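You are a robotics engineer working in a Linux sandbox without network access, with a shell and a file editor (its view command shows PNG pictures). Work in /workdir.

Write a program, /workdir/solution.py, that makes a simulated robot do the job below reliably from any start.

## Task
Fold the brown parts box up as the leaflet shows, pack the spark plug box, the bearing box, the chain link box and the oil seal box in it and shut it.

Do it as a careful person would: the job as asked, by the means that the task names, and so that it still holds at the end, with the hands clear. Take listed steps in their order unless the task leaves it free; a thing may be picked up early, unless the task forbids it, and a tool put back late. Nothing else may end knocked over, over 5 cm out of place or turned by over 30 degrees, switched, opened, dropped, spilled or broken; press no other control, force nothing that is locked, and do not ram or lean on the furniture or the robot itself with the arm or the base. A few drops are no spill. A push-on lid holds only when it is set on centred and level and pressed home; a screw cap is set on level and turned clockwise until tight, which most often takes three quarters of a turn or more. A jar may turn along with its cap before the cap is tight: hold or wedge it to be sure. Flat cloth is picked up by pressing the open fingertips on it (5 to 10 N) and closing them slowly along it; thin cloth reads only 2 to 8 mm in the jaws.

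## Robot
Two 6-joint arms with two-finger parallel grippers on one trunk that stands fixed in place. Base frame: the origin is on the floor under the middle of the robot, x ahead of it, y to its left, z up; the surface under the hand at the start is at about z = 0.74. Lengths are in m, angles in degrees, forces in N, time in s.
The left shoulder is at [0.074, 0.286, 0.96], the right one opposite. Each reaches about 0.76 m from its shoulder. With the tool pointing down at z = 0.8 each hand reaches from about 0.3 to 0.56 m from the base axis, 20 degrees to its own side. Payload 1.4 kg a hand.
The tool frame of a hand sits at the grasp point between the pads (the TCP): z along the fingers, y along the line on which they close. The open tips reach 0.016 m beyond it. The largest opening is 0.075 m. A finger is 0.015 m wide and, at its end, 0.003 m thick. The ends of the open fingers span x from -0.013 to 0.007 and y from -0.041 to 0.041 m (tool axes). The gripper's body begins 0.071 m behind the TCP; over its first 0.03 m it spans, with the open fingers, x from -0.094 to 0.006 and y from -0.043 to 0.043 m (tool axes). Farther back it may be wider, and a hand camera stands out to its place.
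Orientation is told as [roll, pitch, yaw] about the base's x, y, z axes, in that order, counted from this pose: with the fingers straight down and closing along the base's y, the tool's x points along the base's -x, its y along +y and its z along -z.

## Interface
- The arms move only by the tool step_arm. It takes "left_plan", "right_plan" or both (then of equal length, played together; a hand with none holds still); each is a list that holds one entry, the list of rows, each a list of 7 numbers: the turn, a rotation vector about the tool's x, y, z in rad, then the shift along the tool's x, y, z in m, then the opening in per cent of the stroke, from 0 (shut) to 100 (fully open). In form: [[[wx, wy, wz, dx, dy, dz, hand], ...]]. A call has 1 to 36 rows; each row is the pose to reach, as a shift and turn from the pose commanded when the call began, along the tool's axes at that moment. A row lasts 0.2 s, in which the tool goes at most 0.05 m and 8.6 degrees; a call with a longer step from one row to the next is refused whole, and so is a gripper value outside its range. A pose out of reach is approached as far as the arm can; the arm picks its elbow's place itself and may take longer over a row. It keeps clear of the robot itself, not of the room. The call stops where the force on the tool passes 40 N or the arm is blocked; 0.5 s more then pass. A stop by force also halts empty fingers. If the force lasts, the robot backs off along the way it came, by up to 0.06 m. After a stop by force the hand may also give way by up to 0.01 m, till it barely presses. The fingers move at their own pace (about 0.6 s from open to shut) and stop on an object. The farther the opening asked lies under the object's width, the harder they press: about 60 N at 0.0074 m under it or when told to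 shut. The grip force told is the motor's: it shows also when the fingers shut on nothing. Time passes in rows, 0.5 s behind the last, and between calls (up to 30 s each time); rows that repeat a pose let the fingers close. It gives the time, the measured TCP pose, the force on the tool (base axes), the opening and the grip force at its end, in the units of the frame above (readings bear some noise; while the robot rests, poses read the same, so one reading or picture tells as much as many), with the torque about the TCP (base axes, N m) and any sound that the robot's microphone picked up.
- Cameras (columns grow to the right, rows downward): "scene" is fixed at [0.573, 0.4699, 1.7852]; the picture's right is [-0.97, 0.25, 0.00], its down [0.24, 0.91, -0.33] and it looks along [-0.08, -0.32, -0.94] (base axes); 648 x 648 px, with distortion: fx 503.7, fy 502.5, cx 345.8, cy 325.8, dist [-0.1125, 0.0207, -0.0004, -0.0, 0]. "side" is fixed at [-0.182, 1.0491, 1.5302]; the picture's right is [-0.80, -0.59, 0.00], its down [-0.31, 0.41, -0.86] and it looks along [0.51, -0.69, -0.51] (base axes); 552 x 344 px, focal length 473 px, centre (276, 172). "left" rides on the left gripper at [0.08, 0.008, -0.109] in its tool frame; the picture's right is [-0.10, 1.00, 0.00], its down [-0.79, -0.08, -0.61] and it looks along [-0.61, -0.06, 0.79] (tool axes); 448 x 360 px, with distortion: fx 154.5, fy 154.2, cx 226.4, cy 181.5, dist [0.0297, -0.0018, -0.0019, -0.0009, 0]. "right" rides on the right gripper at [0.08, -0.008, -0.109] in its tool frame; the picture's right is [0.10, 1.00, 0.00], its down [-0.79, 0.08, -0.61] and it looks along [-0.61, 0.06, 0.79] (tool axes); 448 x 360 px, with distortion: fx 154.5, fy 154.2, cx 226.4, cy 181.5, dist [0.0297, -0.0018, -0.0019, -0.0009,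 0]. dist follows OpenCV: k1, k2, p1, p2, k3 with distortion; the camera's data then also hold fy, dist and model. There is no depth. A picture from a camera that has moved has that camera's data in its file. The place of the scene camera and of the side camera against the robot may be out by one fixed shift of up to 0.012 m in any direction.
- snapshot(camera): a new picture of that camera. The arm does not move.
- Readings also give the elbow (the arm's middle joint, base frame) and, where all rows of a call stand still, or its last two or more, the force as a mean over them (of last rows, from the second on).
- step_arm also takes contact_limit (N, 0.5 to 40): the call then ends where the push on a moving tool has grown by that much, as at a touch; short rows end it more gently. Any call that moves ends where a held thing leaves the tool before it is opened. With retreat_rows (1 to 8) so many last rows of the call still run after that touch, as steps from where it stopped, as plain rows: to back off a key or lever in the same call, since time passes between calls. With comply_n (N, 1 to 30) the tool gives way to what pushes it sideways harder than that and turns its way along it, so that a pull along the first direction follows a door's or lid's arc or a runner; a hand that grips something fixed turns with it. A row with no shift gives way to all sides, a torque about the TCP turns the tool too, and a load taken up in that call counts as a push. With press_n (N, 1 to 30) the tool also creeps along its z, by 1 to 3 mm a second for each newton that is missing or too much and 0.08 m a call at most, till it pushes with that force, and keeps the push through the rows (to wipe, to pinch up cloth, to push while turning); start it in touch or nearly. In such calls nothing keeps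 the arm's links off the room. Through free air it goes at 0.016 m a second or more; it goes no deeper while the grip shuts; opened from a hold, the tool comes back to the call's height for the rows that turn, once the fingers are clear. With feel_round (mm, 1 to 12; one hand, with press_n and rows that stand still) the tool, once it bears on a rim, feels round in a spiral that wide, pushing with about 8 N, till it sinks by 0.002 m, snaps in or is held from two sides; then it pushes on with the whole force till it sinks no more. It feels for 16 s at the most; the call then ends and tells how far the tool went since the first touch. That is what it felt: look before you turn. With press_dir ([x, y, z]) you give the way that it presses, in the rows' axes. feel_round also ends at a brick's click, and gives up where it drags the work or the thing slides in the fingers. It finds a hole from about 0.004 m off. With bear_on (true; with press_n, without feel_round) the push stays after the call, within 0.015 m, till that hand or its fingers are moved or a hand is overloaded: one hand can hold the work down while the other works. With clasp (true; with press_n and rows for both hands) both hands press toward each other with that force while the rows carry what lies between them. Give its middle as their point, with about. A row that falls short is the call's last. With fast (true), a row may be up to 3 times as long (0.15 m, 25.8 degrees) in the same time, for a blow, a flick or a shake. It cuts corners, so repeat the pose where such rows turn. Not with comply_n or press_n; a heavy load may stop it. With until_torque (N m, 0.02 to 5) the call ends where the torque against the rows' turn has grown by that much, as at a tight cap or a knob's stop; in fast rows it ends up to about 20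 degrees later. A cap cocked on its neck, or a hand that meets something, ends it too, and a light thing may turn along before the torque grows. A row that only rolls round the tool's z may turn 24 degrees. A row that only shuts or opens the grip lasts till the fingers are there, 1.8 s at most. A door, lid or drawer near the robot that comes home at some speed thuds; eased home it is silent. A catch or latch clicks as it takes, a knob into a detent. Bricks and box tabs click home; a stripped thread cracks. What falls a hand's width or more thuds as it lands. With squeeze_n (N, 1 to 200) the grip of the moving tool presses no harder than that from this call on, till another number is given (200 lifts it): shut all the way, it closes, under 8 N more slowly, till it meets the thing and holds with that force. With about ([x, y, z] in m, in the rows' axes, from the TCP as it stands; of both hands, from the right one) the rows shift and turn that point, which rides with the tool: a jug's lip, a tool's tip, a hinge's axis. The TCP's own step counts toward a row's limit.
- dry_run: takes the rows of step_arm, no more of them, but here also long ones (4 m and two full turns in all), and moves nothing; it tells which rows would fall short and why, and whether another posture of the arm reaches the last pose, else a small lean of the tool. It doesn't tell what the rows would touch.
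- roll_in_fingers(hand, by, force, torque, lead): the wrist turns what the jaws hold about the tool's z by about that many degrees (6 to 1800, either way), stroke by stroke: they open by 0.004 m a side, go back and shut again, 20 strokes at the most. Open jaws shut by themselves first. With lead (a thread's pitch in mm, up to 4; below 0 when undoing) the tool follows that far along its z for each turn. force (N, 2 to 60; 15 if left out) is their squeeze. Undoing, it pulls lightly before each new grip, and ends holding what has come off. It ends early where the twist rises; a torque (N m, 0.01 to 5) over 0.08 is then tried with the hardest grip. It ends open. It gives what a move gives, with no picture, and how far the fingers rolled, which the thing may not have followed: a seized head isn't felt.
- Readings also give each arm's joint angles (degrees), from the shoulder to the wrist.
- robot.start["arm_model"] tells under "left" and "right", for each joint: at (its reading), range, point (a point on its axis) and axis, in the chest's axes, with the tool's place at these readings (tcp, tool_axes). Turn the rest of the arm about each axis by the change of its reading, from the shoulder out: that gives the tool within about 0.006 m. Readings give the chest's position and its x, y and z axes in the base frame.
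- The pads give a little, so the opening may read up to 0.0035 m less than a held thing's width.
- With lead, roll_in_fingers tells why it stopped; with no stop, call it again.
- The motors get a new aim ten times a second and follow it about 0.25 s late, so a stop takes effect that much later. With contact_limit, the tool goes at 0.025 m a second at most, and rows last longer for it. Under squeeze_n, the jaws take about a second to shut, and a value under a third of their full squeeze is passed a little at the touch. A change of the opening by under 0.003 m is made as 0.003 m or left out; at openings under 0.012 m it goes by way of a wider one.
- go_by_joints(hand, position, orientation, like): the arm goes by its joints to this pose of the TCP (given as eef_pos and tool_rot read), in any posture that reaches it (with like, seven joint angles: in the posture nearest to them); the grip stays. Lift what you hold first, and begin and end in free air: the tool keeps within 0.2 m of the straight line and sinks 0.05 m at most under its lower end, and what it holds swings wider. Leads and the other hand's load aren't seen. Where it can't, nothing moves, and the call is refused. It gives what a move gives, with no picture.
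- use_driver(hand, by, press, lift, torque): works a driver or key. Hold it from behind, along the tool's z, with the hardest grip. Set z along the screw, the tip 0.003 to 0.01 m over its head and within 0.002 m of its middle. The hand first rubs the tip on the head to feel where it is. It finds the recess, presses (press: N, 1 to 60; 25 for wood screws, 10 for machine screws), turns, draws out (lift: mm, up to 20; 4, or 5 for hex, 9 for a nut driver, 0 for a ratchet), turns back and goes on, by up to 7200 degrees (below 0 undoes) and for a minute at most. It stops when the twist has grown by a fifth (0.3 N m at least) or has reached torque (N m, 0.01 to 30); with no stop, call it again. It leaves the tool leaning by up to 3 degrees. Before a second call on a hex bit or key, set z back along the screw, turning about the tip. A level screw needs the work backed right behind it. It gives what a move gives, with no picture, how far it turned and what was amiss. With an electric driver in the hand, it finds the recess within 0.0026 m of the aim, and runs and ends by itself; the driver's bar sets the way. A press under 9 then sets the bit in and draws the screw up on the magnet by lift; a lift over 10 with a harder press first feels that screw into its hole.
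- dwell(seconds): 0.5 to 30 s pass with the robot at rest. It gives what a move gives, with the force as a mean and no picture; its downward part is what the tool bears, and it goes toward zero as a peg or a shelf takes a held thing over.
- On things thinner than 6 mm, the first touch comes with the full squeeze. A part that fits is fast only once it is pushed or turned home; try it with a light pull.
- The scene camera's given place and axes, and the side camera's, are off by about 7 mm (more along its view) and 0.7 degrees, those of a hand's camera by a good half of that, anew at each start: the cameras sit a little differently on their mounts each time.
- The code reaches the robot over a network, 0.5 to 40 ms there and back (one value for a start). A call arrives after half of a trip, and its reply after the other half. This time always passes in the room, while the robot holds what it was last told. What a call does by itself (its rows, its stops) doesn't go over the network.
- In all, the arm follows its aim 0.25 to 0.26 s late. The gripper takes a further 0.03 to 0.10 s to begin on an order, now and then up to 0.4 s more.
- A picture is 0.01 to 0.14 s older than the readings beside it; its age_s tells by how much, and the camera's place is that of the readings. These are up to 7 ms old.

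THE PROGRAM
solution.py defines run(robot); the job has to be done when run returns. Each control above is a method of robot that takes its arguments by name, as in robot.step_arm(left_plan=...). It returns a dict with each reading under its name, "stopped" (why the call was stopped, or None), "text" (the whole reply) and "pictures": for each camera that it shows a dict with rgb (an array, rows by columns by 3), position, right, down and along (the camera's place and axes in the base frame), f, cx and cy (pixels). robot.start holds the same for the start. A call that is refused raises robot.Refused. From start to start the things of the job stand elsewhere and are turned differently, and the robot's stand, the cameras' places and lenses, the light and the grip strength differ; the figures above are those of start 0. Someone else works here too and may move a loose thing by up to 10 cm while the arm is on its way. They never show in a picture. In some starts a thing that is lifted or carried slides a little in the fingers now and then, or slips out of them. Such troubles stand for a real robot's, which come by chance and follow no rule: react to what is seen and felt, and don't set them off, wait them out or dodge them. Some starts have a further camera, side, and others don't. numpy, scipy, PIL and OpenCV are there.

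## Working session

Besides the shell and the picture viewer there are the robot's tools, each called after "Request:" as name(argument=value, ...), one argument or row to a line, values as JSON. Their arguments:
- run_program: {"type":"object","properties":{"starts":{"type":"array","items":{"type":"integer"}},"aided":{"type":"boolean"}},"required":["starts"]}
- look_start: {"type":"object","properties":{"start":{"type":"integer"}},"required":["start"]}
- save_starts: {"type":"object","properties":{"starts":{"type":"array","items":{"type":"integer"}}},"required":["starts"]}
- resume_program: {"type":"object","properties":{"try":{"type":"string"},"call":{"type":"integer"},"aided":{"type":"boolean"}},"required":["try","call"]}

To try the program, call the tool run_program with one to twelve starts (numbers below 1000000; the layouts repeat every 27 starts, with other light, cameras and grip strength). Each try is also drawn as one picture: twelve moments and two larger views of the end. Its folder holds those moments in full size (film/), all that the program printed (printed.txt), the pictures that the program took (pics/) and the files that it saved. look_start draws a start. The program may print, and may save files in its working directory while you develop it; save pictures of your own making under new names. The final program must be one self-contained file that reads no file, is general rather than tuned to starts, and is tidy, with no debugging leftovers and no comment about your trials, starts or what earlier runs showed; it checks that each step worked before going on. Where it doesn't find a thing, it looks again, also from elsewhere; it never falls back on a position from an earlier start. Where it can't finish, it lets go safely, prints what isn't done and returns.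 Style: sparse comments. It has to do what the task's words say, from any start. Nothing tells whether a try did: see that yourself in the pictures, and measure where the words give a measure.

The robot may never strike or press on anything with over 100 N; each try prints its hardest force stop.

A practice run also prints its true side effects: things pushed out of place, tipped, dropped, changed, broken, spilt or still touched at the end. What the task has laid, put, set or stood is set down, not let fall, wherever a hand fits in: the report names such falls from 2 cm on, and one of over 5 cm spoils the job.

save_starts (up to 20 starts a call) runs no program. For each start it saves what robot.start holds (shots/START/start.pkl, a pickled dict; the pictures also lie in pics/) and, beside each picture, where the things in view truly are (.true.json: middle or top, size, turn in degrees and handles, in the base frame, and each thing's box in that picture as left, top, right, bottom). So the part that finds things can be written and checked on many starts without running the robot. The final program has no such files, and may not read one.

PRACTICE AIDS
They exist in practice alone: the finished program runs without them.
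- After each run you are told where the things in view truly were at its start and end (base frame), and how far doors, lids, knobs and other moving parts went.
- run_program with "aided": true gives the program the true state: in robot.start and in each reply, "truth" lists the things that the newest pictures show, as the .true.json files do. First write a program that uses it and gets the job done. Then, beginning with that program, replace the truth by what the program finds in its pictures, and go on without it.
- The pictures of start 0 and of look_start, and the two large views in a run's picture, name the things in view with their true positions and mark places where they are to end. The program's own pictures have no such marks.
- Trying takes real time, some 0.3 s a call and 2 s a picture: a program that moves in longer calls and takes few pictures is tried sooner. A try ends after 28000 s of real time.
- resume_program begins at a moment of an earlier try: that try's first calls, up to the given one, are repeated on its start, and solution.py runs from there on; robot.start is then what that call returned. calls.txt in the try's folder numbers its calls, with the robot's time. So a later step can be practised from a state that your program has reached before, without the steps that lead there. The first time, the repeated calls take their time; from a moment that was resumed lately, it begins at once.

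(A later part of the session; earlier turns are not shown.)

```bash
cd /workdir; wc -l src/*; cat src/i_shut.py
```

```text
      0 src/__pycache__
    115 src/a_geom.py
     68 src/b_card.py
    305 src/c_arm.py
    270 src/d_eye.py
    120 src/e_table.py
    249 src/f_bench.py
    183 src/g_place.py
    222 src/h_fold.py
    232 src/i_shut.py
    105 src/j_run.py
   1869 total
from h_fold import *  # build: drop

SLOTS = {"bearing box": (-50, 22), "spark plug box": (-33, -32), "chain link box": (10, 41), "oil seal box": (49, -19)}
LID_STATES = [{"back": 88, "lid": 93, "flap": 86}] + [{"back": back, "lid": lid, "flap": 57} for back, lid in ((48, 40), (35, 8), (12, 38))]


def top_face(T, size, share=1):
    return apply(T, [(x, y, size[2]) for x, y in rectangle(*share * size[:2])])


class Packer(Folder):
    def grasp_for(self, T, size):
        """The tool's axes in an item's frame that the arm reaches best, both there and in the box."""
        arm, options = self.arms[RIGHT], []
        for turn in range(0, 360, 90 if size[1] - size[0] < 1 else 180):
            for lean in (20, 10, 0):
                R = rot(Z, turn - 90) @ hand(RIGHT, lean, 0, 90)
                q, miss, off = arm.solve(apply(T, 5 * Z), T[:3, :3] @ R)
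                lack = max(0, 8 - self.card_gap(arm.bulk(q, size[0] + 24)[2 * len(FINGER):]))
                options.append((3 * miss + off + lack + abs(lean - 18) * 0.15, R, lean))
        return min(options, key=lambda option: option[0])[1:]

    def pack(self, name):
        s, arm = RIGHT, self.arms[RIGHT]
        self.place("pack")
        self.park(LEFT)
        if name not in self.items:
            raise Failed(f"the {name} isn't seen")
        for _ in range(4):
            T, size = self.items[name]
            R, lean = self.grasp_for(T, size)
            self.travel(s, Way(apply(T, 65 * Z), T[:3, :3] @ R, opening=min(STROKE, size[0] + 24)))
            self.items[name] = find_item(self.picture(s), name, self.floor, T[:3, 3])
            if not self.items[name]:
                del self.items[name]
                raise Failed(f"the {name} isn't where it was")
            if norm(self.items[name][0][:3, 3] - T[:3, 3]) < 15:
                break
        T, size = self.items.pop(name)
        self.laid.discard(name)
        R, lean = self.grasp_for(T, size)
        self.source = grip = Way(apply(T, 5 * Z), T[:3, :3] @ R, speed=60)
        self.go(s, grip.moved(30 * Z), grip)
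        grip.opening = 0
        self.go(s, *[grip] * 6, squeeze_n=12)
        if abs(arm.width - size[0] + 1) > 5:
            raise Failed(f"the {name} isn't in the fingers")

        def slot(up=0):
            return self.way((*SLOTS[name], THICK + 5 + up), hand(s, lean, 0, 90))

        arm.load = size[1] / 2 + 5
        self.go(s, grip.moved(90 * Z))
        self.travel(s, slot(95))
        self.stay(s)
        if abs(arm.width - size[0] + 1) > 5:
            arm.load = 0
            raise Failed(f"the {name} has left the fingers")
        self.set_down(slot())
        self.laid.add(name)
        self.items[name] = find_item(self.picture(s), name, self.floor, slot().point)
        self.note_packed()

    def set_down(self, way):
        arm = self.arms[RIGHT]

        def at(up, **options):
            return Way(way.point + up * Z, way.R, **options)

        self.go(RIGHT, at(85), at(17), at(0, speed=40), at(0, push=-3 * Z))
        arm.load = 0
        self.go(RIGHT, *[at(0, opening=arm.width + 9)] * 3, at(80, speed=100))
        self.go(RIGHT, at(80, opening=STROKE), squeeze_n=200)

    def note_packed(self):
        """Counts the items as packed that were set down clear of where the wings and the flap come in."""
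        for name, item in list(self.items.items()):
            if item and (name in self.laid or self.attempt > 1):
                x, y, _ = apply(inv(self.B), top_face(*item)).T
                if np.abs(x).max() < 87 and -54 < y.min() and y.max() < 68:
                    self.packed[name] = apply(inv(self.B), top_face(*item, 0.4))
            if not item or name in self.packed:
                del self.items[name]

    def follow(self, side, at, legs, force, most):
        """Pushes along legs of angles, each time as much harder as the tip had lagged behind."""
        for leg in legs:
            self.go(side, *[at(a, force) for a in leg])
            way = at(leg[-1], 1)
            force = np.clip(force + 0.8 * self.arms[side].lacking(way, way.push), 0.1, most)

    def lid_lies_flat(self):
        return on_card(self.angles, "lid", 0, 205)[2] < 17

    def hoist(self):
        """Swings the lid up by its flap, so that it stays off the table for a finger to get under it."""
        s = min(BOTH, key=lambda side: self.strain(place_of(self.B), ("hoist", side), {}))
        self.place(("hoist", s), "wing")
        R, outward = hand(s, 52, 15), s * self.B[:3, 0]

        def at(a, force=0, gap=0):
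            return self.pushing({"back": a}, "flap", s * 55, 280, R, force, gap, 90)

        self.travel(s, at(self.angles["back"], gap=12).moved(45 * outward + 15 * Z))
        self.hold(-s, (-s * 60, 32), (22, 18, 45), 14)
        first = self.angles["back"]
        self.go(s, at(first, gap=12).moved(45 * outward), at(first, gap=8), at(first), *[at(a, 2) for a in (*np.linspace(first + 5, 60, 7), 60, 60)])
        self.note("hoisted")  # build: drop
        self.go(s, *map(at, (50, 40, 30, 19)), at(19, gap=12), at(19, gap=12).moved(45 * outward))
        self.back_off(-s)
        self.look(s, expect={"back": 18, **self.now("flap")})
        self.spoil("hoist")  # build: drop
        if self.lid_lies_flat():
            raise Failed("the lid stays on the table")

    def crease(self, name):
        """One hand presses the lid flat while the other bends the flap or a wing over."""
        s = LEAD if name == "flap" else name[1]
        if name == "flap":
            x, y, legs = s * 58, 294, [(40, 50, 60), (70, 80, 90), (100,), (108, 108)]
        else:
            x, y, legs = s * 124, 205, [(40, 50, 60), (70, 85, 100), (115, 130, 145), (160, 170, 176)]

        def at(a, force):
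            R = hand(s, between(a, (30, 120), (42, 25)), 20)
            if name == "flap":
                R = hand(s, between(a, (30, 90), (55, 45)), between(a, (0, 60), (22, 12)))
            return self.pushing({"back": 0, "lid": 0, name: a}, name, x, y, R, force)

        def press(a, up=0, force=0):
            return self.way(on_card({"back": a}, "lid", 0, 195, -THICK - up), hand(-s, 28, 22), opening=0, push=-force * Z, speed=80)

        if self.lid_lies_flat():
            self.hoist()
        self.place(*(("flap",) if name == "flap" else ()), "wing")
        outward = s * self.B[:3, 0]
        self.travel(s, at(0, 0).moved(max(38, 112 - abs(x)) * outward + 20 * Z))
        self.travel(-s, press(self.angles["back"], 45))
        self.stay(s)
        first = self.angles["back"]
        self.move({s: [at(0, 0).moved(30 * outward + 6 * Z), at(0, 0).moved(Z)], -s: [press(first, 25), press(first, 10)]})
        self.go(-s, *map(press, np.linspace(first, 0, 5)), press(0, force=15))
        self.follow(s, at, legs, 5, 10 if name == "flap" else 14)
        most = legs[-1][-1]
        if name != "flap":
            self.go(s, *[at(most, 14)] * 2)
        ways = [at(a, 0) for a in range(most - 15, int(0.55 * most - 25), -15)]
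        self.go(s, *ways, ways[-1].moved(40 * outward + 30 * Z))
        self.go(-s, press(0), press(0, 70))
        self.look(s, expect={name: 0.59 * most - 9, "back": 3})

    def ajar(self):
        return 180 - self.angles["back"] - self.angles["lid"]

    def on_lid(self, ajar, force, along=0, reach=45, gap=0, speed=60):
        way = self.pushing({"back": 87, "lid": 93 - ajar}, "lid", LEAD * 25, 122.7 + reach, hand(LEAD, 38), force, gap, speed)
        way.push = way.push + along * self.B[:3, 1]
        return way

    def bring_over(self):
        """Swings the lid over until its wings are in, while the other hand holds the box down by a wall."""
        s, wall, Rw = LEAD, vec(HELP * 87, -45, 52), hand(HELP, 55, 10)

        def at(a, force, gap=0):
            R, back = hand(s, between(a, (90, 152, 175), (55, 38, 15)), between(a, (10, 80), (15, 0))), min(a - bent, 90)
            # A lid that has been bent before would curl up if it were pushed near its end.
            y = between(a, (35, 80, 135, 152), (180, 180, 180, 213) if bent > 15 else (208, 240, 240, 213))
            return self.pushing({"back": back, "lid": a - back}, "lid", s * between(back, (60, 90), (78, 15)), y, R, force, gap, 80)

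        if self.lid_lies_flat():
            self.hoist()
        self.place("shut", slack=4 + 20 * self.attempt)
        self.look(s, expect=self.now("back", "lid") if self.attempt else None)
        bent, outward = max(0, self.angles["lid"]), s * self.B[:3, 0]
        self.travel(s, at(180 - self.ajar(), 0, 4 + bent / 4).moved(45 * outward + 15 * Z))
        self.travel(HELP, self.way(wall + (HELP * 10, 0, 30), Rw, opening=0))
        self.stay(s)
        first = 180 - self.ajar()
        self.go(HELP, self.way(wall + 3 * Z, Rw, speed=60), self.way(wall, Rw, push=-26 * Z))
        behind = at(first, 0, 4 + bent / 4)
        self.go(s, behind.moved(40 * outward), behind, *[at(a, between(a, (80, 100), (1.5, 2))) for a in np.arange(first, 135, 10)])
        self.spoil("over")  # build: drop
        self.follow(s, at, [(138, 145), (152,)], 2.5, 8)
        self.look(*BOTH, expect={"back": 90, "lid": 60})
        self.go(s, *[self.on_lid(30, 150 / r, 80 / r, r) for r in (75, 60, 45)], self.on_lid(30, 3.5))
        self.go(HELP, self.way(wall, Rw), self.way(wall + (HELP * 45, -15, 20), Rw))
        self.look(*BOTH, expect={"back": 90, "lid": 58})
        if not 15 < self.ajar() < 45:
            raise Failed("the wings haven't gone in")

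    def tuck(self):
        """Carries the flap's edge in over the front wall with a finger, and lowers the lid onto it."""
        R, ajar, inside = hand(HELP, 35, 20, 90), self.ajar(), -55 + 2 * self.attempt

        def edge(a, force=0, off=0):
            _, y, z = on_card({"back": 87, "lid": 93 - ajar, "flap": a}, "flap", 0, 301)
            return self.way((0, min(y - off, inside), max(z - 6, 62)), R, push=(0, force, -0.2 * force), speed=60)

        def holding(z, force):
            return self.way((0, inside, z), R, push=force * Y, speed=40)

        bends = np.linspace(np.clip(self.angles["flap"], 40, 65), ajar + 78, 5)
        self.travel(HELP, edge(bends[0], off=24))
        self.move({LEAD: [self.on_lid(30, 3.5 + 0.6 * k, -0.4 * k) for k in range(5)], HELP: [edge(a, 1.2 * k) for k, a in enumerate(bends)]})
        self.spoil("tuck")  # build: drop
        force = 4.5
        for ajar, press, z in ((28, 6, 66), (25, 8, 61)):
            self.move({LEAD: [self.on_lid(ajar, press, -2, speed=20)], HELP: [holding(z, force)]})
            force = np.clip(force + 0.8 * self.arms[HELP].lacking(holding(z, 0), self.B[:3, 1]), 2, 10)
        self.note("held")  # build: drop
        self.move({LEAD: [self.on_lid(a, press, -2, speed=20) for a, press in ((25, 8), (19, 14), (13, 17))],
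                   HELP: [holding(z, force) for z in (61, 59, 58)]})
        self.note("down")  # build: drop
        self.move({LEAD: [self.on_lid(13, 12)] * 3, HELP: [self.way(p, R) for p in ((0, inside - 4, 62), (0, -80, 68), (HELP * 10, -85, 105))]})

    def shut(self):
        self.creased = True
        if self.ajar() > 20:
            self.bring_over()
            self.tuck()
        else:
            self.travel(LEAD, self.on_lid(self.ajar(), 0, gap=40))
            self.stay(LEAD)
        self.note("alone")  # build: drop
        flush = 2 - 3 * self.attempt
        self.follow(LEAD, lambda a, force: self.on_lid(a, force, speed=30), [(7,), (flush,), (flush,), (flush, flush)], 9, 22)
        self.note("pressed")  # build: drop
        self.go(LEAD, *[self.on_lid(0, 0, gap=gap) for gap in (0, 15, 70)])
        self.park(*BOTH)
        self.inspect(*LID_STATES)
        if self.ajar() > 6:
            raise Failed("the lid has sprung up")wc: src/__pycache__: Is a directory
```

```bash
cd /workdir; cat src/j_run.py; cat src/h_fold.py
```

```text
from i_shut import *  # build: drop

SIDE_NAMES = {LEFT: "left", RIGHT: "right"}
LOOKOUTS = [(55, 0, 150, 8), (135, -20, 140, 15), (150, -50, 170, 10)]


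class Job(Packer):
    sighted = calibrated = seated = raised = creased = False

    def first_sight(self):
        self.park(*BOTH)
        picture = self.picture()
        self.find_blank(picture)
        self.fit_scene(picture, self.B)
        self.calibrate(VIEWS[:3])
        self.sighted = True

    def prepare(self):
        self.place("side", "front ear", "front", slack=6)
        self.calibrate(VIEWS)
        self.calibrated = True

    def steps(self):
        """Each step of the job: its name, whether it is done, how it may leave the hinges if it fails, and how it is done."""
        def bend(what, name, least, action, *also):
            side = "" if name in SWING else SIDE_NAMES[name[1]] + " "
            return f"fold the {side}{what}", self.creased or self.angles[name] > least, [self.now(*also, name)], action, name

        return [("find the blank", self.sighted, [{}], self.first_sight),
                ("lay the blank ready", self.calibrated, [{}], self.prepare),
                *[bend("side", ("side", s), 72, self.fold_side) for s in (LEAD, HELP)],
                *[bend("front ear", ("front ear", s), 74, self.fold_ear) for s in BOTH],
                ("lock the front wall", self.clicks > 1, [self.now("front", "inner"), {"front": 52, "inner": 52}], self.roll_front),
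                ("press the front wall home", self.seated, [{}], self.seat_front),
                *[bend("back ear", ("back ear", s), 74, self.fold_ear) for s in BOTH],
                ("raise the back wall", self.raised, [self.now("back")], self.raise_back),
                *[(f"pack the {name}", name in self.packed, [{}], self.pack, name) for name in SLOTS],
                bend("lid's flap", "flap", 40, self.crease, "back"),
                *[bend("wing", ("wing", s), 82, self.crease, "back") for s in (LEAD, HELP)],
                ("shut the lid", self.ajar() <= 6, LID_STATES, self.shut)]

    def inspect(self, *guesses):
        """Looks at the box with the arms out of the way, and then with each hand from above or aside."""
        pictures = self.locate([self.picture()], *guesses)
        for s in BOTH if self.sighted else ():
            ways = [self.way((s * x, y, z), hand(s, out, 5, 80), opening=STROKE) for x, y, z, out in LOOKOUTS]
            for way in [way for way in ways if self.free(s, way)][:1]:
                self.travel(s, way)
                pictures.append(self.picture(s))
                self.park(s)
        return self.locate(pictures, self.now(*guesses[0]), *guesses)

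    def withdraw(self, side):
        """Puts back what the hand carries, lets go and draws back."""
        arm = self.arms[side]
        if arm.load:
            self.travel(side, self.source.moved(90 * Z))
            self.set_down(self.source)
        arm.load = 0
        way = Way(arm.tip(), arm.now[:3, :3], speed=80)
        if way.point[2] < TABLE + 160:
            way.opening = arm.width + 14 if arm.width > arm.opening + 1.5 else None
            self.go(side, way, way, way.backed(45), way.backed(45).moved(45 * Z))
        self.go(side, Way(arm.tip(), arm.now[:3, :3]), squeeze_n=200)

    def clear_hands(self):
        for action, side in itertools.product((self.withdraw, self.park), (RIGHT, LEFT)):
            with suppress(Failed):
                action(side)

    def recover(self, guesses):
        for _ in range(3):
            self.clear_hands()
            with suppress(Failed):
                for s in BOTH:
                    self.jump(s, self.arms[s].goal)
                self.survey(self.inspect(*guesses)[0])
                return self.note_packed()

    def work(self):
        """Does the first step that isn't done until all are; gives the names of those left undone."""
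        tries = Counter()
        while True:
            left = [step for step in self.steps() if not step[1]]
            if self.ajar() <= 6:
                return []
            if tries[left[0][0]] == 4:
                return [step[0] for step in left]
            name, _, guesses, action, *arguments = left[0]
            self.attempt = tries[name]
            tries[name] += 1
            self.begin(name)  # build: drop
            try:
                action(*arguments)
            except Failed as trouble:
                print(f"{name}: {trouble}")
                self.recover(guesses)


def run(robot):
    job = Job(robot)
    undone = job.work()
    job.clear_hands()
    if undone:
        print("Not done:", "; ".join(undone))
from g_place import *  # build: drop

between = np.interp


def touch(angles, name, x, y, R, tip=TIP, opening=0):
    """Where the tip is when the fingers touch a panel's outer face at (x, y), and the way they push."""
    T = fold(angles)[name]
    point = apply(T, (x, y, 0))
    fingers = apply(inv(T), (finger_points(opening) - tip) @ R.T + point)
    return point - T[:3, 2] * fingers[beyond(PANELS[name][3], fingers) < 0.5, 2].max(initial=0), T[:3, 2]


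class Folder(Mover):
    """Puts the walls up. Each crease is bent well past its angle, because the card springs back."""

    def pushing(self, angles, name, x, y, R, force, gap=0, speed=70, lowest=3):
        point, normal = touch({**self.angles, **angles}, name, x, y, R)
        point -= gap * normal
        return self.way((*point[:2], max(point[2], lowest)), R, opening=0, push=force * normal, speed=speed)

    def hold(self, side, spot, lean, force, inward=0):
        """One hand holds the box down while the other, already near its work, looks at it."""
        point, R = vec(side * spot[0], spot[1], THICK), hand(side, *lean)
        self.travel(side, self.way(point - 70 * R[:, 2], R, opening=0))
        self.stay(-side)
        self.go(side, self.way(point + 10 * Z, R), self.way(point, R, speed=40), self.way(point, R, push=-0.6 * force * Z))
        down = np.clip(1.6 * force - self.arms[side].force[2], 0.6 * force, 1.3 * force)
        self.go(side, *[self.way(point, R, push=(-side * k * inward, 0, -down)) for k in (0, 1)])
        self.look(-side)

    def steer(self, side, *legs):
        """Moves along legs of ways, each shifted to make up for how far the tip had strayed."""
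        shift = np.zeros(3)
        for ways in legs:
            self.go(side, *[Way(way.point + shift, way.R, way.tip, way.opening, way.push, way.speed) for way in ways])
            shift += 0.7 * (ways[-1].point - self.arms[side].tip(ways[-1].tip))
            shift *= min(1, 14 / norm(shift))

    def back_off(self, side, by=85):
        T = self.arms[side].jacobian(self.arms[side].goal)[0]
        self.go(side, *[Way(apply(T, TIP) - d * T[:3, 2], T[:3, :3]) for d in (0, by)])

    def start_side(self, s):
        """Pries a flat side up by pushing hard on its edge, so that friction lifts it."""
        R, u, root = hand(s, 8), s * X, vec(s * 96.5, 0, 0)
        tip = TIP + (0, 15 * np.sign(R[:, 1] @ u), 0)

        def at(reach, up, push=(0, 0, 0), speed=150):
            return self.way(root + reach * u + up * Z, R, tip, 30, push, speed)

        self.go(s, at(61, 20), at(60, 6, speed=50), at(60, 0, -7 * Z, 25), at(51.5, 0, -7 * u - 4 * Z, 20), at(51.5, 0, -3 * u - 12 * Z))
        z = self.here(s, tip)[2]
        ways = [at(51.5, z, -26 * u - 14 * Z)]
        for a in range(0, 41, 5):
            push = -26 * min(1, 1.3 - a / 70) * (u * cos(a / 2) + Z * sin(a / 2)) + min(2.5, a / 5) * (Z * cos(a) - u * sin(a))
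            ways.append(at(51.5 * cos(a), z + 51.5 * sin(a), push, 20))
        self.go(s, *ways)
        x, _, z = self.here(s, tip) - root
        self.go(s, at(s * x, z), at(s * x + 4, z + 2), at(62, 0.7 * z))

    def fold_side(self, name):
        s, R = name[1], hand(name[1], 28, 6)
        self.place("side", "front ear", "front")
        self.travel(s, self.way((s * 170, 0, 70), hand(s, 8), opening=30))
        self.hold(-s, *(((60, 0), (32, 10)) if self.angles["side", -s] < 30 else ((10, 0), (22, 10))), 32, 8)
        for _ in range(3):
            if self.angles[name] < 9:
                self.start_side(s)
                self.look(s, expect={name: 15})
        if self.angles[name] < 9:
            raise Failed("the side won't come off the table")
        first = max(20, int(self.angles[name]))
        self.go(s, self.way((s * 160, 0, 22), R, opening=0), self.way((s * 156, 0, 8), R),
                *[self.pushing({name: a}, name, s * 138, 0, R, 4, speed=50) for a in (*range(first, 178, 10), 178)])
        self.wait(1.5)
        self.go(s, *[self.pushing({name: a}, name, s * 140, 0, R, 0) for a in (120, 100, 80, 65)], self.way((s * 140, 0, 80), R))
        self.back_off(-s)
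        self.look(s, expect={name: 86, ("front ear", s): -35, ("back ear", s): -35})

    def fold_ear(self, name):
        s, front = name[1], name[0] == "front ear"

        def at(a, force=1.2, speed=70):
            marks = (0, 45, 90, 150)
            R = hand(s, between(a, marks, (32, 20, 8, 3)))
            if front:
                R = hand(s, between(a, marks, (32, 25, 12, 5)), between(a, (0, 45, 110, 150), (15, 28, 28, 15)),
                         between(a, (0, 60, 120), (-10, -30, 0)))
            y = between(a, (30, 90), (120, 113))
            return self.pushing({name: a}, name, s * between(a, (30, 90), (113, 128)), -y if front else y, R, force, speed=speed)

        self.place(*(("front ear", "front") if front else ("back ear", "back", "pack")))
        first = min(self.angles[name], 75) - 15
        self.travel(s, at(first, 0).backed(70))
        self.hold(-s, (35, 45 if front else -30), (18, 10), 16)
        self.steer(s, [at(first, 0, 120), *map(at, np.arange(first + 15, 110, 15))], *[[at(a)] for a in (115, 130, 145, 160, 160)])
        self.wait(3)
        self.note("ear", ("left" if s < 0 else "right",))  # build: drop
        ways = [at(a, 0, 100) for a in range(145, 60, -15)]
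        self.go(s, *ways, ways[-1].moved(60 * Z))
        self.back_off(-s)
        self.look(s, expect={name: 88})

    def tip_over(self, name):
        """Tips the box on the hinge of a flat wall, so that the table gives the crease its first bend."""
        sense, angle, R = (-1, 60, hand(LEAD, 0, -3)) if name == "front" else (1, 50, hand(LEAD, 0, 40))
        grip = self.take_wall(R)

        def at(a, down):
            T = turn_about(-sense * X, sense * 71.6 * Y, a)
            return self.way(apply(T, grip), T[:3, :3] @ R, TCP, push=-down * Z)

        self.go(LEAD, *[at(a, 3) for a in np.linspace(0, angle, 8)[1:]])
        self.wait(2)
        self.go(LEAD, *[at(a, 1) for a in np.linspace(angle, 0, 8)[1:]])
        self.leave_wall(grip, R)
        self.look(LEAD, expect={name: 16})
        if self.angles[name] < 8:
            raise Failed(f"the {name} wall stays flat")

    def square_sides(self):
        """Pushes both sides upright, so that the ears lie level under the front wall's top."""
        def at(s, a, force=0):
            return self.pushing({("side", s): a}, ("side", s), s * 138, 0, hand(s, 28, 6), force)

        for s in BOTH:
            self.travel(s, at(s, 62).moved(55 * Z))
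        self.stay(*BOTH)
        self.move({s: [at(s, 62), at(s, 85, 1), *[at(s, 96, 3)] * 4, at(s, 66), at(s, 66).moved(55 * Z)] for s in BOTH})
        self.angles.update({("side", s): 88.0 for s in BOTH})

    def roll_front(self):
        """Stands the front wall up, rolls it over the ears and pinches its tabs home."""
        s, x, R = LEAD, LEAD * 55, hand(LEAD, 16, 3, 90)

        def fingertip(opening, which=1):
            return TIP + (0, which * np.sign(R[1, 1]) * (opening / 2 + 0.7), 0)

        def edge(a, force=3, off=0, up=0):
            R, down = hand(s, 16, between(a, (40, 90), (16, 3)), 90), between(a, (15, 90), (12, 18))
            point = on_card({**self.angles, "front": a}, "inner", x, -184) + down * R[:, 2] + (0, -off - 1.5 - 0.12 * down, up)
            return self.way(point, R, opening=0, push=force * vec(0, 1, cos(a)), speed=70)

        def over(a, force):
            top, opening = between(a, (0, 40, 90), (0, 26, 72)), min(60, 10 + a)
            point, normal = touch({"front": 88, "top": top, "inner": a - top}, "inner", x, -167.4, R, fingertip(opening), opening)
            return self.way(point, R, fingertip(opening), opening, force * normal, 60)

        def astride(a, force=3, off=0, back=42, opening=STROKE):
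            point = on_card({"front": a}, "front", x, -113, off)
            return self.way(point, hand(s, 16, back, 90), fingertip(opening, -1), opening, force * vec(0, sin(a), cos(a)), 70)

        def down(a):
            along, normal = vec(0, sin(a), cos(a)), vec(0, cos(a), -sin(a))
            point = (x, -65, 53) + 44 * along - 1.5 * normal
            opening = np.clip(point[1] + 79, 12, 60)
            return self.way(point, R, fingertip(opening), opening, 4 * normal + 3 * along, 50)

        self.place("front")
        if self.angles["front"] < 8:
            self.tip_over("front")
        self.square_sides()
        bent, first = self.angles["inner"] > 25, self.angles["front"]
        self.travel(s, astride(first, 0, 10).backed(60) if bent else edge(first, 0, 12, 55))
        self.hold(HELP, (39, 22), (23, 3, 30), 28)
        if bent:
            self.go(s, astride(first, 0, 10).backed(35), astride(first, 0, 10), *map(astride, np.linspace(first, 90, 5)),
                    astride(90, back=25, opening=58), astride(90, back=8, opening=48))
        else:
            self.go(s, edge(first, 0, 12, 30), edge(first, 0, 12), *map(edge, np.linspace(first, 90, 9)))
            self.angles["front"] = 52.0
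            self.go(s, *[over(a, 3) for a in (30, 45, 60, 60)])
            self.go(s, *[over(a, 4) for a in (75, 88, 88)], down(90))
        self.angles["inner"] = 52.0
        for leg in ((105,), (120, 135), (150, 160), (170, 180)):
            self.go(s, *map(down, leg))
            self.spoil("roll", leg)  # build: drop
        for rock in (0, -8, -13, -17, 0, 8, -8, -15, -20):
            self.go(s, *[self.way((x, -68.5, 10), rot(X, rock) @ R, opening=0)] * 4)
            if self.clicks > 1:
                break
        log("   rock", rock)  # build: drop
        self.go(s, *[self.way((x, -68.5, 10), R, opening=opening) for opening in (0, 0, 0, 30, 30)], self.way((x, -68, 95), R))
        self.back_off(HELP)
        if self.clicks < 2:
            raise Failed("the front wall's tabs haven't clicked home")

    def seat_front(self):
        s, R, top = LEAD, hand(LEAD, 8, -6), vec(LEAD * 20, -66.5, 55)
        self.fixed = {"front", "inner", *itertools.product(("side", "front ear"), BOTH)}
        self.angles.update(dict.fromkeys(self.fixed, 90.0))
        self.park(HELP)
        self.travel(s, self.way(top + 45 * Z, R, opening=0))
        self.stay(s)
        self.go(s, self.way(top + 6 * Z, R), self.way(top, R, speed=40), *[self.way(top, R, push=-16 * Z)] * 2)
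        self.back_off(s, 50)
        self.note("seated", ("left",))  # build: drop
        self.seated = True

    def raise_back(self):
        s, R = LEAD, hand(LEAD, 48, 12)

        def at(a, force, lid=0, gap=0):
            return self.pushing({"back": a, "lid": lid}, ("wing", s), s * 116, 200, R, force, gap, 100, 11)

        self.place("back", "pack")
        if self.angles["back"] < 8:
            self.tip_over("back")
        outward = s * self.B[:3, 0]
        self.travel(s, at(self.angles["back"], 0, gap=6).moved(40 * outward + 50 * Z))
        self.hold(HELP, (35, -35), (22, 15, 45), 18)
        first = self.angles["back"]
        under = at(first, 0, gap=6)
        self.go(s, under.moved(32 * outward), under, *[at(a, 2.5) for a in np.linspace(first, 90, 9)], at(90, 2.5, 8))
        self.look(s, expect={"back": 88, "lid": 6})
        raised = self.angles["back"] > 70
        ways = [at(a, 0) for a in (80, 65, 50, 35)]
        self.go(s, *ways, ways[-1].moved(45 * outward))
        self.back_off(HELP)
        self.look(s, expect={"back": 35, "lid": 0})
        self.raised = raised
```

```bash
cd /workdir; cat src/a_geom.py src/b_card.py src/c_arm.py
```

```text
"""Folds the parts box, packs the four small boxes into it and shuts it.

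Lengths are in mm, angles in degrees, forces in N. The box frame has its origin on the table
under the middle of the bottom panel, x toward the right side, y toward the lid and z up.
"""
import itertools
import re
from collections import Counter
from contextlib import suppress

import cv2
import numpy as np
from scipy.optimize import least_squares, minimize
from scipy.spatial.distance import cdist
from scipy.spatial.transform import Rotation

LEFT, RIGHT = -1, 1
TABLE = 740.0
DOWN = np.diag([-1.0, 1.0, -1.0])
X, Y, Z = np.eye(3)


class Failed(Exception):
    pass


def vec(*a):
    return np.array(a, float)


def norm(v):
    return np.linalg.norm(v, axis=-1)


def unit(v):
    v = np.asarray(v, float)
    return v / (norm(v)[..., None] + 1e-12)


def cross(a, b):
    return a[..., [1, 2, 0]] * b[..., [2, 0, 1]] - a[..., [2, 0, 1]] * b[..., [1, 2, 0]]


def sin(deg):
    return np.sin(np.radians(deg))


def cos(deg):
    return np.cos(np.radians(deg))


def wrap(deg, period=360):
    return (deg + period / 2) % period - period / 2


def rot(axis, deg=1.0):
    return cv2.Rodrigues(np.asarray(axis, float) * np.radians(deg))[0]


def rotvec(R):
    return np.degrees(Rotation.from_matrix(R).as_rotvec())


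def pose(R=None, p=(0, 0, 0)):
    T = np.eye(4)
    if R is not None:
        T[:3, :3] = R
    T[:3, 3] = p
    return T


def flat_pose(x, y, yaw, z=TABLE):
    return pose(rot(Z, yaw), (x, y, z))


def yaw_of(T):
    return np.degrees(np.arctan2(T[1, 0], T[0, 0]))


def place_of(T):
    return vec(*T[:2, 3], yaw_of(T))


def inv(T):
    return pose(T[:3, :3].T, -T[:3, :3].T @ T[:3, 3])


def apply(T, p):
    return np.asarray(p, float) @ T[:3, :3].T + T[:3, 3]


def turn_about(axis, point, deg):
    R = rot(axis, deg)
    return pose(R, point - R @ point)


def nudge(x):
    return pose(rot(x[:3]), x[3:6])


def blend(A, B, t):
    R = A[:3, :3] @ rot(rotvec(A[:3, :3].T @ B[:3, :3]), t)
    return pose(R, A[:3, 3] + t * (B[:3, 3] - A[:3, 3]))


def nearest_rotation(M):
    u, _, v = np.linalg.svd(np.array(M, float))
    return u @ v


def facing(fingers, camera):
    """Tool axes with the fingers along one direction and the camera's side toward the other."""
    z = unit(fingers)
    x = unit(camera - np.dot(camera, z) * z)
    return np.array([x, cross(z, x), z]).T
from a_geom import *  # build: drop

THICK = 3.0
MID = THICK / 2


def mirrored(half):
    return half + [(-x, y) for x, y in half[::-1]]


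def blank():
    """Per panel: parent, a point of its hinge, the way it lies from there, and its flat outline."""
    panels = {
        "bottom": (None, (0, 0), (0, 0), mirrored([(96.5, -71.6), (96.5, 71.6)])),
        "front": ("bottom", (0, -71.6), (0, -1), mirrored([(96, -122.7), (96, -71.6)])),
        "top": ("front", (0, -122.7), (0, -1), mirrored([(92, -129.4), (92, -122.7)])),
        "inner": ("top", (0, -129.4), (0, -1), mirrored([(90, -180), (92, -129.4)])),
        "back": ("bottom", (0, 71.6), (0, 1), mirrored([(96, 71.6), (96, 122.7)])),
        "lid": ("back", (0, 122.7), (0, 1), mirrored([(92.5, 122.7), (92.5, 255.1)])),
        "flap": ("lid", (0, 255.1), (0, 1), mirrored([(87, 255.1), (77, 301)])),
    }
    sided = {
        "side": ("bottom", (96.5, 0), (1, 0), [(96.5, -68.2), (148, -68.2), (148, 68.2), (96.5, 68.2)]),
        "front ear": ("side", (122, -68.2), (0, -1), [(100, -129), (135, -129), (145, -112), (145, -68.2), (100, -68.2)]),
        "back ear": ("side", (122, 68.2), (0, 1), [(100, 68.2), (146, 68.2), (146, 110), (136, 127.5), (100, 127.5)]),
        "wing": ("lid", (92.5, 190), (1, 0), [(92.5, 127), (106, 134), (121, 152), (135, 177), (135, 234), (92.5, 250)]),
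    }
    for s in (LEFT, RIGHT):
        for name, (parent, at, way, outline) in sided.items():
            panels[name, s] = ((parent, s) if parent in sided else parent, (s * at[0], at[1]),
                               (s * way[0], way[1]), [(s * x, y) for x, y in outline[::s]])
    return panels


PANELS = blank()
HINGES = [name for name in PANELS if name != "bottom"]


def hinge(name):
    _, at, way, _ = PANELS[name]
    return cross(vec(*way, 0), Z), vec(*at, MID)


def fold(angles):
    """Where each panel lies in the box frame, as a motion from its place in the flat blank."""
    T, angles = {"bottom": np.eye(4)}, {"top": angles.get("inner", 0), **angles}
    for name in HINGES:
        T[name] = T[PANELS[name][0]] @ turn_about(*hinge(name), angles.get(name, 0.0))
    return T


def on_card(angles, name, x, y, off=0.0):
    """A point of a panel, given in the flat blank, so far off its outer face."""
    return apply(fold(angles)[name], (x, y, -off))


def beyond(outline, points):
    """How far points lie outside a convex outline that runs anticlockwise."""
    corners = np.array(outline, float)
    along = unit(np.roll(corners, -1, 0) - corners)
    normals = np.c_[along[:, 1], -along[:, 0]]
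    return (points[..., :2] @ normals.T - (normals * corners).sum(1)).max(-1)


def slab_gap(spheres, T, outline, low, high):
    p = apply(inv(T), spheres[:, :3])
    off = np.maximum(low - p[:, 2], p[:, 2] - high)
    return (np.hypot(beyond(outline, p).clip(0), off.clip(0)) - spheres[:, 3]).min()
from b_card import *  # build: drop

JOINTS = [0, 1, 3, 4, 5, 6]
STIFFNESS = vec(350, 350, 300, 50, 20, 15) * 1000 * np.pi / 180
FRICTION = vec(0.08, 0.27, 0.12, 0.6, 0.6, 0.6)
STROKE = 75.0
TIP = vec(2, 0, 16)


def beads(*capsules):
    return np.array([[*p, r] for a, b, r in capsules for p in np.linspace(a, b, 2 + int(norm(vec(*a) - b) / r))])


FINGER = beads(((3, 0, 10), (-4, 0, -10), 7), ((-8, 0, -16), (-14, 0, -28), 14), ((-20, 0, -38), (-32, 0, -52), 22),
               ((-5, 0, -40), (-8, 0, -60), 18))
HAND = beads(((-55, 0, -58), (-60, 0, -60), 22), ((-43, 0, -105), (-43, 0, -165), 32),
             *[((-80, y, -86), (-8, y, -86), 17) for y in (-29, 0, 29)],
             ((-15, 0, -150), (85, 0, -132), 7), ((92, 0, -124), (93, 0, -126), 21))


def camera_pose(data):
    return pose(nearest_rotation([data["right"], data["down"], data["along"]]).T, 1000 * vec(*data["position"]))


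class Arm:
    def __init__(self, start, side):
        self.side = side
        self.name = "left" if side == LEFT else "right"
        model = start["arm_model"][self.name]
        chest = 1000 * vec(*start["chest position"])
        self.at = np.array(model["at"])[JOINTS]
        self.low, self.high = np.array(model["range"])[JOINTS].T + [[4], [-4]]
        self.low[2], self.high[2] = 24, 160
        self.points = 1000 * np.array(model["point"])[JOINTS] + chest
        self.axes = unit(np.array(model["axis"])[JOINTS])
        self.tool = pose(nearest_rotation(model["tool_axes"]).T, 1000 * vec(*model["tcp"]) + chest)
        self.offset, self.shift = np.zeros(6), np.zeros(3)
        self.q = np.array(start[self.name + "_joint angles"])[JOINTS]
        self.read(start)
        self.settle()
        self.opening, self.load = self.width, 0
        self.told_mount = self.mount = inv(self.reading) @ camera_pose(start["pictures"][self.name])

    def read(self, reply):
        n = self.name
        R = Rotation.from_euler("xyz", reply[n + "_tool_rot"], degrees=True).as_matrix() @ DOWN
        self.reading = pose(R, 1000 * vec(*reply[n + "_eef_pos"]))
        self.q = np.array(reply[n + "_joint angles"])[JOINTS]
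        self.width = 1000 * reply[n + "_width"]
        self.force = vec(*reply[n + "_force"])
        self.torque = 1000 * vec(*reply[n + "_wrist_torque"])

    def settle(self, q=None):
        self.aim = self.goal = self.q if q is None else q
        self.drag, self.push = np.zeros(6), np.zeros(3)

    def chain(self, q):
        T, points, axes = np.eye(4), [], []
        for p, a, d in zip(self.points, self.axes, q - self.at):
            points.append(apply(T, p))
            axes.append(T[:3, :3] @ a)
            T = T @ turn_about(a, p, d)
        return T @ self.tool, np.array(points), np.array(axes)

    def fk(self, q):
        return self.chain(q)[0]

    def jacobian(self, q, tip=TIP):
        """The true tool pose at these motor angles, and how the tip shifts and turns with each."""
        T, points, axes = self.chain(q + self.offset)
        return pose(None, self.shift) @ T, np.radians(cross(axes, apply(T, tip) - points)).T, axes.T

    @property
    def now(self):
        return self.jacobian(self.q)[0]

    def tip(self, tip=TIP):
        return apply(self.now, tip)

    def bulk(self, q, opening=0.0):
        """Spheres (x, y, z, radius) that cover the arm."""
        T, points, axes = self.chain(q + self.offset)
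        _, shoulder, elbow, wrist, knuckle, _ = points
        crook = elbow + 55 * cross(unit(wrist - elbow), axes[2])
        links = beads((shoulder, elbow, 45), (crook, wrist, 40), (wrist - 15 * axes[3], wrist + 15 * axes[3], 36),
                      (wrist, knuckle, 32), (knuckle + 22 * axes[4], knuckle - 34 * axes[4], 34))
        hand = np.vstack([FINGER + (0, opening / 2, 0, 0), FINGER - (0, opening / 2, 0, 0), HAND, (*TIP, self.load)])
        return np.vstack([np.c_[apply(T, hand[:, :3]), hand[:, 3]], links]) + [*self.shift, 0]

    def solve(self, point, R, tip=TIP, q=None):
        """Motor angles that bring the tip to the point; the tool leans off R where the joints need it."""
        q = np.clip(self.goal if q is None else q, self.low, self.high)
        for _ in range(60):
            T, Jp, Jr = self.jacobian(q, tip)
            miss = point - apply(T, tip)
            J = np.vstack([Jp, 0.15 * Jr])
            e = np.r_[miss, 0.15 * rotvec(R @ T[:3, :3].T)]
            free = np.ones(6, bool)
            for _ in range(3):
                A = J * free
                step = np.linalg.solve(A.T @ A + 0.004 * np.eye(6), A.T @ e)
                stuck = free & (((q >= self.high) & (step > 0)) | ((q <= self.low) & (step < 0)))
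                if not stuck.any():
                    break
                free &= ~stuck
            size = np.abs(step).max()
            q = np.clip(q + step * min(1, 15 / (size + 1e-9)), self.low, self.high)
            if size < 0.02:
                break
        T = self.jacobian(q)[0]
        return q, norm(point - apply(T, tip)), norm(rotvec(R @ T[:3, :3].T))

    def spring(self, q, force, tip):
        """How far the joints' aim has to lie beyond q for the tip to push with that force."""
        return np.degrees(self.jacobian(q, tip)[1].T @ force) / STIFFNESS

    def lacking(self, way, direction):
        """The further push along a direction that would bring the tip to its place."""
        give = direction @ self.jacobian(self.q, way.tip)[1] @ self.spring(self.q, direction, way.tip)
        return direction @ (way.point - self.tip(way.tip)) / give


def gap(a, b):
    return (norm(a[:, None, :3] - b[:, :3]) - a[:, 3:] - b[:, 3]).min()


class Way:
    """A place for a fingertip in the base frame, with the push it is to give there."""

    def __init__(self, point, R, tip=TIP, opening=None, push=(0, 0, 0), speed=150):
        self.point, self.R, self.tip, self.opening = vec(*point), R, vec(*tip), opening
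        self.push, self.speed = vec(*push), speed

    def moved(self, by):
        return Way(self.point + by, self.R, self.tip, self.opening)

    def backed(self, by):
        return self.moved(-by * self.R[:, 2])


class Rig:
    def __init__(self, robot):
        self.robot = robot
        self.arms = {s: Arm(robot.start, s) for s in (LEFT, RIGHT)}
        self.text, self.clicks = "", 0

    def call(self, control, **arguments):
        try:
            reply = getattr(self.robot, control)(**arguments)
        except self.robot.Refused as refusal:
            for arm in self.arms.values():
                arm.settle()
            raise Failed(f"{control} was refused: {refusal}")
        if "left_eef_pos" in reply:
            self.text = reply["text"]
            self.clicks += sum(line.count("click") for line in self.text.splitlines() if line.startswith("heard"))
            for arm in self.arms.values():
                arm.read(reply)
        return reply

    def wait(self, seconds):
        self.call("dwell", seconds=seconds)

    def jump(self, side, q):
        arm = self.arms[side]
        T = arm.fk(q)
        self.call("go_by_joints", hand=arm.name, position=(T[:3, 3] / 1000).tolist(),
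                  orientation=Rotation.from_matrix(T[:3, :3] @ DOWN).as_euler("xyz", degrees=True).tolist(),
                  like=np.insert(q, 2, 0).tolist())
        arm.settle(q)

    def plan(self, side, ways):
        """For each way, rows of (goal, drag, push, aim, opening) that lead the arm there."""
        arm = self.arms[side]
        q, drag, push, aim, opening = arm.goal, arm.drag, arm.push, arm.aim, arm.opening
        legs = []
        for way in ways:
            rows = []
            legs.append(rows)
            end, miss, _ = arm.solve(way.point, way.R, way.tip, q)
            if miss > 6:
                raise Failed(f"the {arm.name} hand can't reach {np.round(way.point)}")
            A, B = (arm.jacobian(k)[0] @ pose(None, way.tip) for k in (q, end))
            if (way.opening or 0) > opening:
                opening = min(max(opening, arm.width), way.opening)
            push0, opening0 = push, opening
            opening1 = opening if way.opening is None else way.opening
            steps = max(norm(B[:3, 3] - A[:3, 3]) / (0.2 * way.speed), norm(rotvec(A[:3, :3].T @ B[:3, :3])) / 6,
                        norm(way.push - push) / 6, abs(opening1 - opening) / 25, 1)
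            for t in np.linspace(0, 1, int(np.ceil(steps)) + 1)[1:]:
                T = blend(A, B, t)
                last, q = q, end if t == 1 else arm.solve(T[:3, 3], T[:3, :3], way.tip, q)[0]
                drag = np.clip(drag + 3 * (q - last), -FRICTION, FRICTION)
                push, opening = push0 + t * (way.push - push0), opening0 + t * (opening1 - opening0)
                before, aim = aim, np.clip(q + drag + arm.spring(q, push, way.tip), arm.low - 3, arm.high + 3)
                D = inv(arm.fk(before)) @ arm.fk(aim)
                parts = int(max(norm(D[:3, 3]) / 45, norm(rotvec(D[:3, :3])) / 8)) + 1
                rows += [(q, drag, push, before + (aim - before) * (k + 1) / parts, opening) for k in range(parts)]
        return legs

    def play(self, plans, **options):
        plans = {s: rows for s, rows in plans.items() if rows}
        length = max(map(len, plans.values()), default=0)
        queue = [{s: rows[min(i, len(rows) - 1)] for s, rows in plans.items()} for i in range(length)]
        standing = {s: (arm.goal, arm.drag, arm.push, arm.aim, arm.opening) for s, arm in self.arms.items()}
        for _ in range(length + 3):
            if not queue:
                break
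            batch, queue = queue[:36], queue[36:]
            arguments = dict(options)
            for s in batch[0]:
                arm = self.arms[s]
                back, steps = inv(arm.fk(arm.aim)), []
                for row in batch:
                    arm.goal, arm.drag, arm.push, arm.aim, arm.opening = row[s]
                    D = back @ arm.fk(arm.aim)
                    steps.append([*np.radians(rotvec(D[:3, :3])).tolist(), *(D[:3, 3] / 1000).tolist(),
                                  float(np.clip(100 * arm.opening / STROKE, 0, 100))])
                arguments[arm.name + "_plan"] = [steps]
            stopped = self.call("step_arm", **arguments)["stopped"]
            if stopped or "out of reach" in self.text:
                for s in self.arms if stopped else plans:
                    self.arms[s].settle()
                if "left the tool" not in (stopped or ""):
                    raise Failed(f"the arm stopped: {stopped or 'out of reach'}")
                if self.arms[RIGHT].load:
                    self.arms[RIGHT].load = 0
                    raise Failed("the small box has slipped out")
                # Card that slides out of the jaws stops both arms, and they take up their ways again.
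                rest = [{**standing, **row} for row in batch[int(re.search(r"row (\d+)", stopped)[1]) - 1:] + queue]
                queue = [{s: (*row[:3], (row[3] + self.arms[s].q) / 2, row[4]) for s, row in rest[0].items()}] + rest

    def move(self, ways, **options):
        plans = {s: self.plan(s, w) for s, w in ways.items()}
        if len({len(legs) for legs in plans.values()}) == 1:
            for legs in zip(*plans.values()):
                n = max(map(len, legs))
                for rows in legs:
                    rows[:] = [rows[i * len(rows) // n] for i in range(n)]
        self.play({s: sum(legs, []) for s, legs in plans.items()}, **options)

    def room(self, spheres):
        """How much room the spheres have toward the table and the robot's stand."""
        x, _, z, r = spheres.T
        return min((z - r).min() - TABLE, np.maximum(x - r - 165, z - r - 880).min())

    def route(self, side, way):
        """The shortest clear path through the joints, by way of raised and drawn-back places."""
        arm, other = self.arms[side], self.arms[-side]
        others, opening = other.bulk(other.q, other.width), max(arm.opening, way.opening or 0)
        end, miss, _ = arm.solve(way.point, way.R, way.tip)
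        if miss > 6:
            raise Failed(f"the {arm.name} hand can't reach {np.round(way.point)}")

        def room(q):
            spheres = arm.bulk(q, opening)
            return min(self.room(spheres), gap(spheres, others) - 15)

        def stops(q):
            T = arm.jacobian(q)[0]
            shifts = [-60 * T[:3, 2], 60 * Z, 130 * Z, 60 * Z - 90 * T[:3, 2], (0, -side * 90, 100), (-40, -side * 150, 140)]
            return [q] + [arm.solve(apply(T, TIP) + d, T[:3, :3], TIP, q)[0] for d in shifts]

        def length(path):
            return np.abs(np.diff(path, axis=0) * (3, 3, 2, 1, 1, 0.7)).max(1).sum()

        def shortfall(path, limit):
            worst, done, total = 0, 0, length(path)
            for a, b in zip(path, path[1:]):
                step = length([a, b])
                for t in np.linspace(0, 1, int(step / 6) + 2)[1:]:
                    wanted = min(25, first + (done + t * step) / 3, last + (total - done - t * step) / 3)
                    worst = max(worst, wanted - room(a + t * (b - a)))
                    if worst >= limit:
                        return worst
                done += step
            return worst

        first, last = room(arm.goal) - 3, room(end) - 3
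        best, least = None, np.inf
        for path in sorted(([arm.goal, a, b, end] for a in stops(arm.goal) for b in stops(end)), key=length):
            short = shortfall(path, least)
            if short < least:
                best, least = path, short
            if least == 0:
                break
        self.least = least  # build: drop
        if least > 25:
            raise Failed(f"no clear way for the {arm.name} hand")
        return best

    def travel(self, side, way, **options):
        arm, rows = self.arms[side], []
        path, aim = self.route(side, way), arm.aim
        opening = arm.opening if way.opening is None else way.opening
        for a, b in zip(path, path[1:]):
            drag = np.clip(3 * (b - a), -FRICTION, FRICTION)
            while np.abs(b - a).max() > 1e-6:
                step = b + drag - aim
                pace = norm(arm.jacobian(aim)[1] @ step) / 36, norm(arm.jacobian(aim)[2] @ step) / 7, np.abs(step).max() / 9
                aim = aim + step / max(1, *pace)
                rows.append((aim - drag, drag, np.zeros(3), aim, opening))
                if max(pace) <= 1:
                    break
        self.play({side: rows or [(arm.goal, arm.drag, arm.push, aim, opening)]}, **options)
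```

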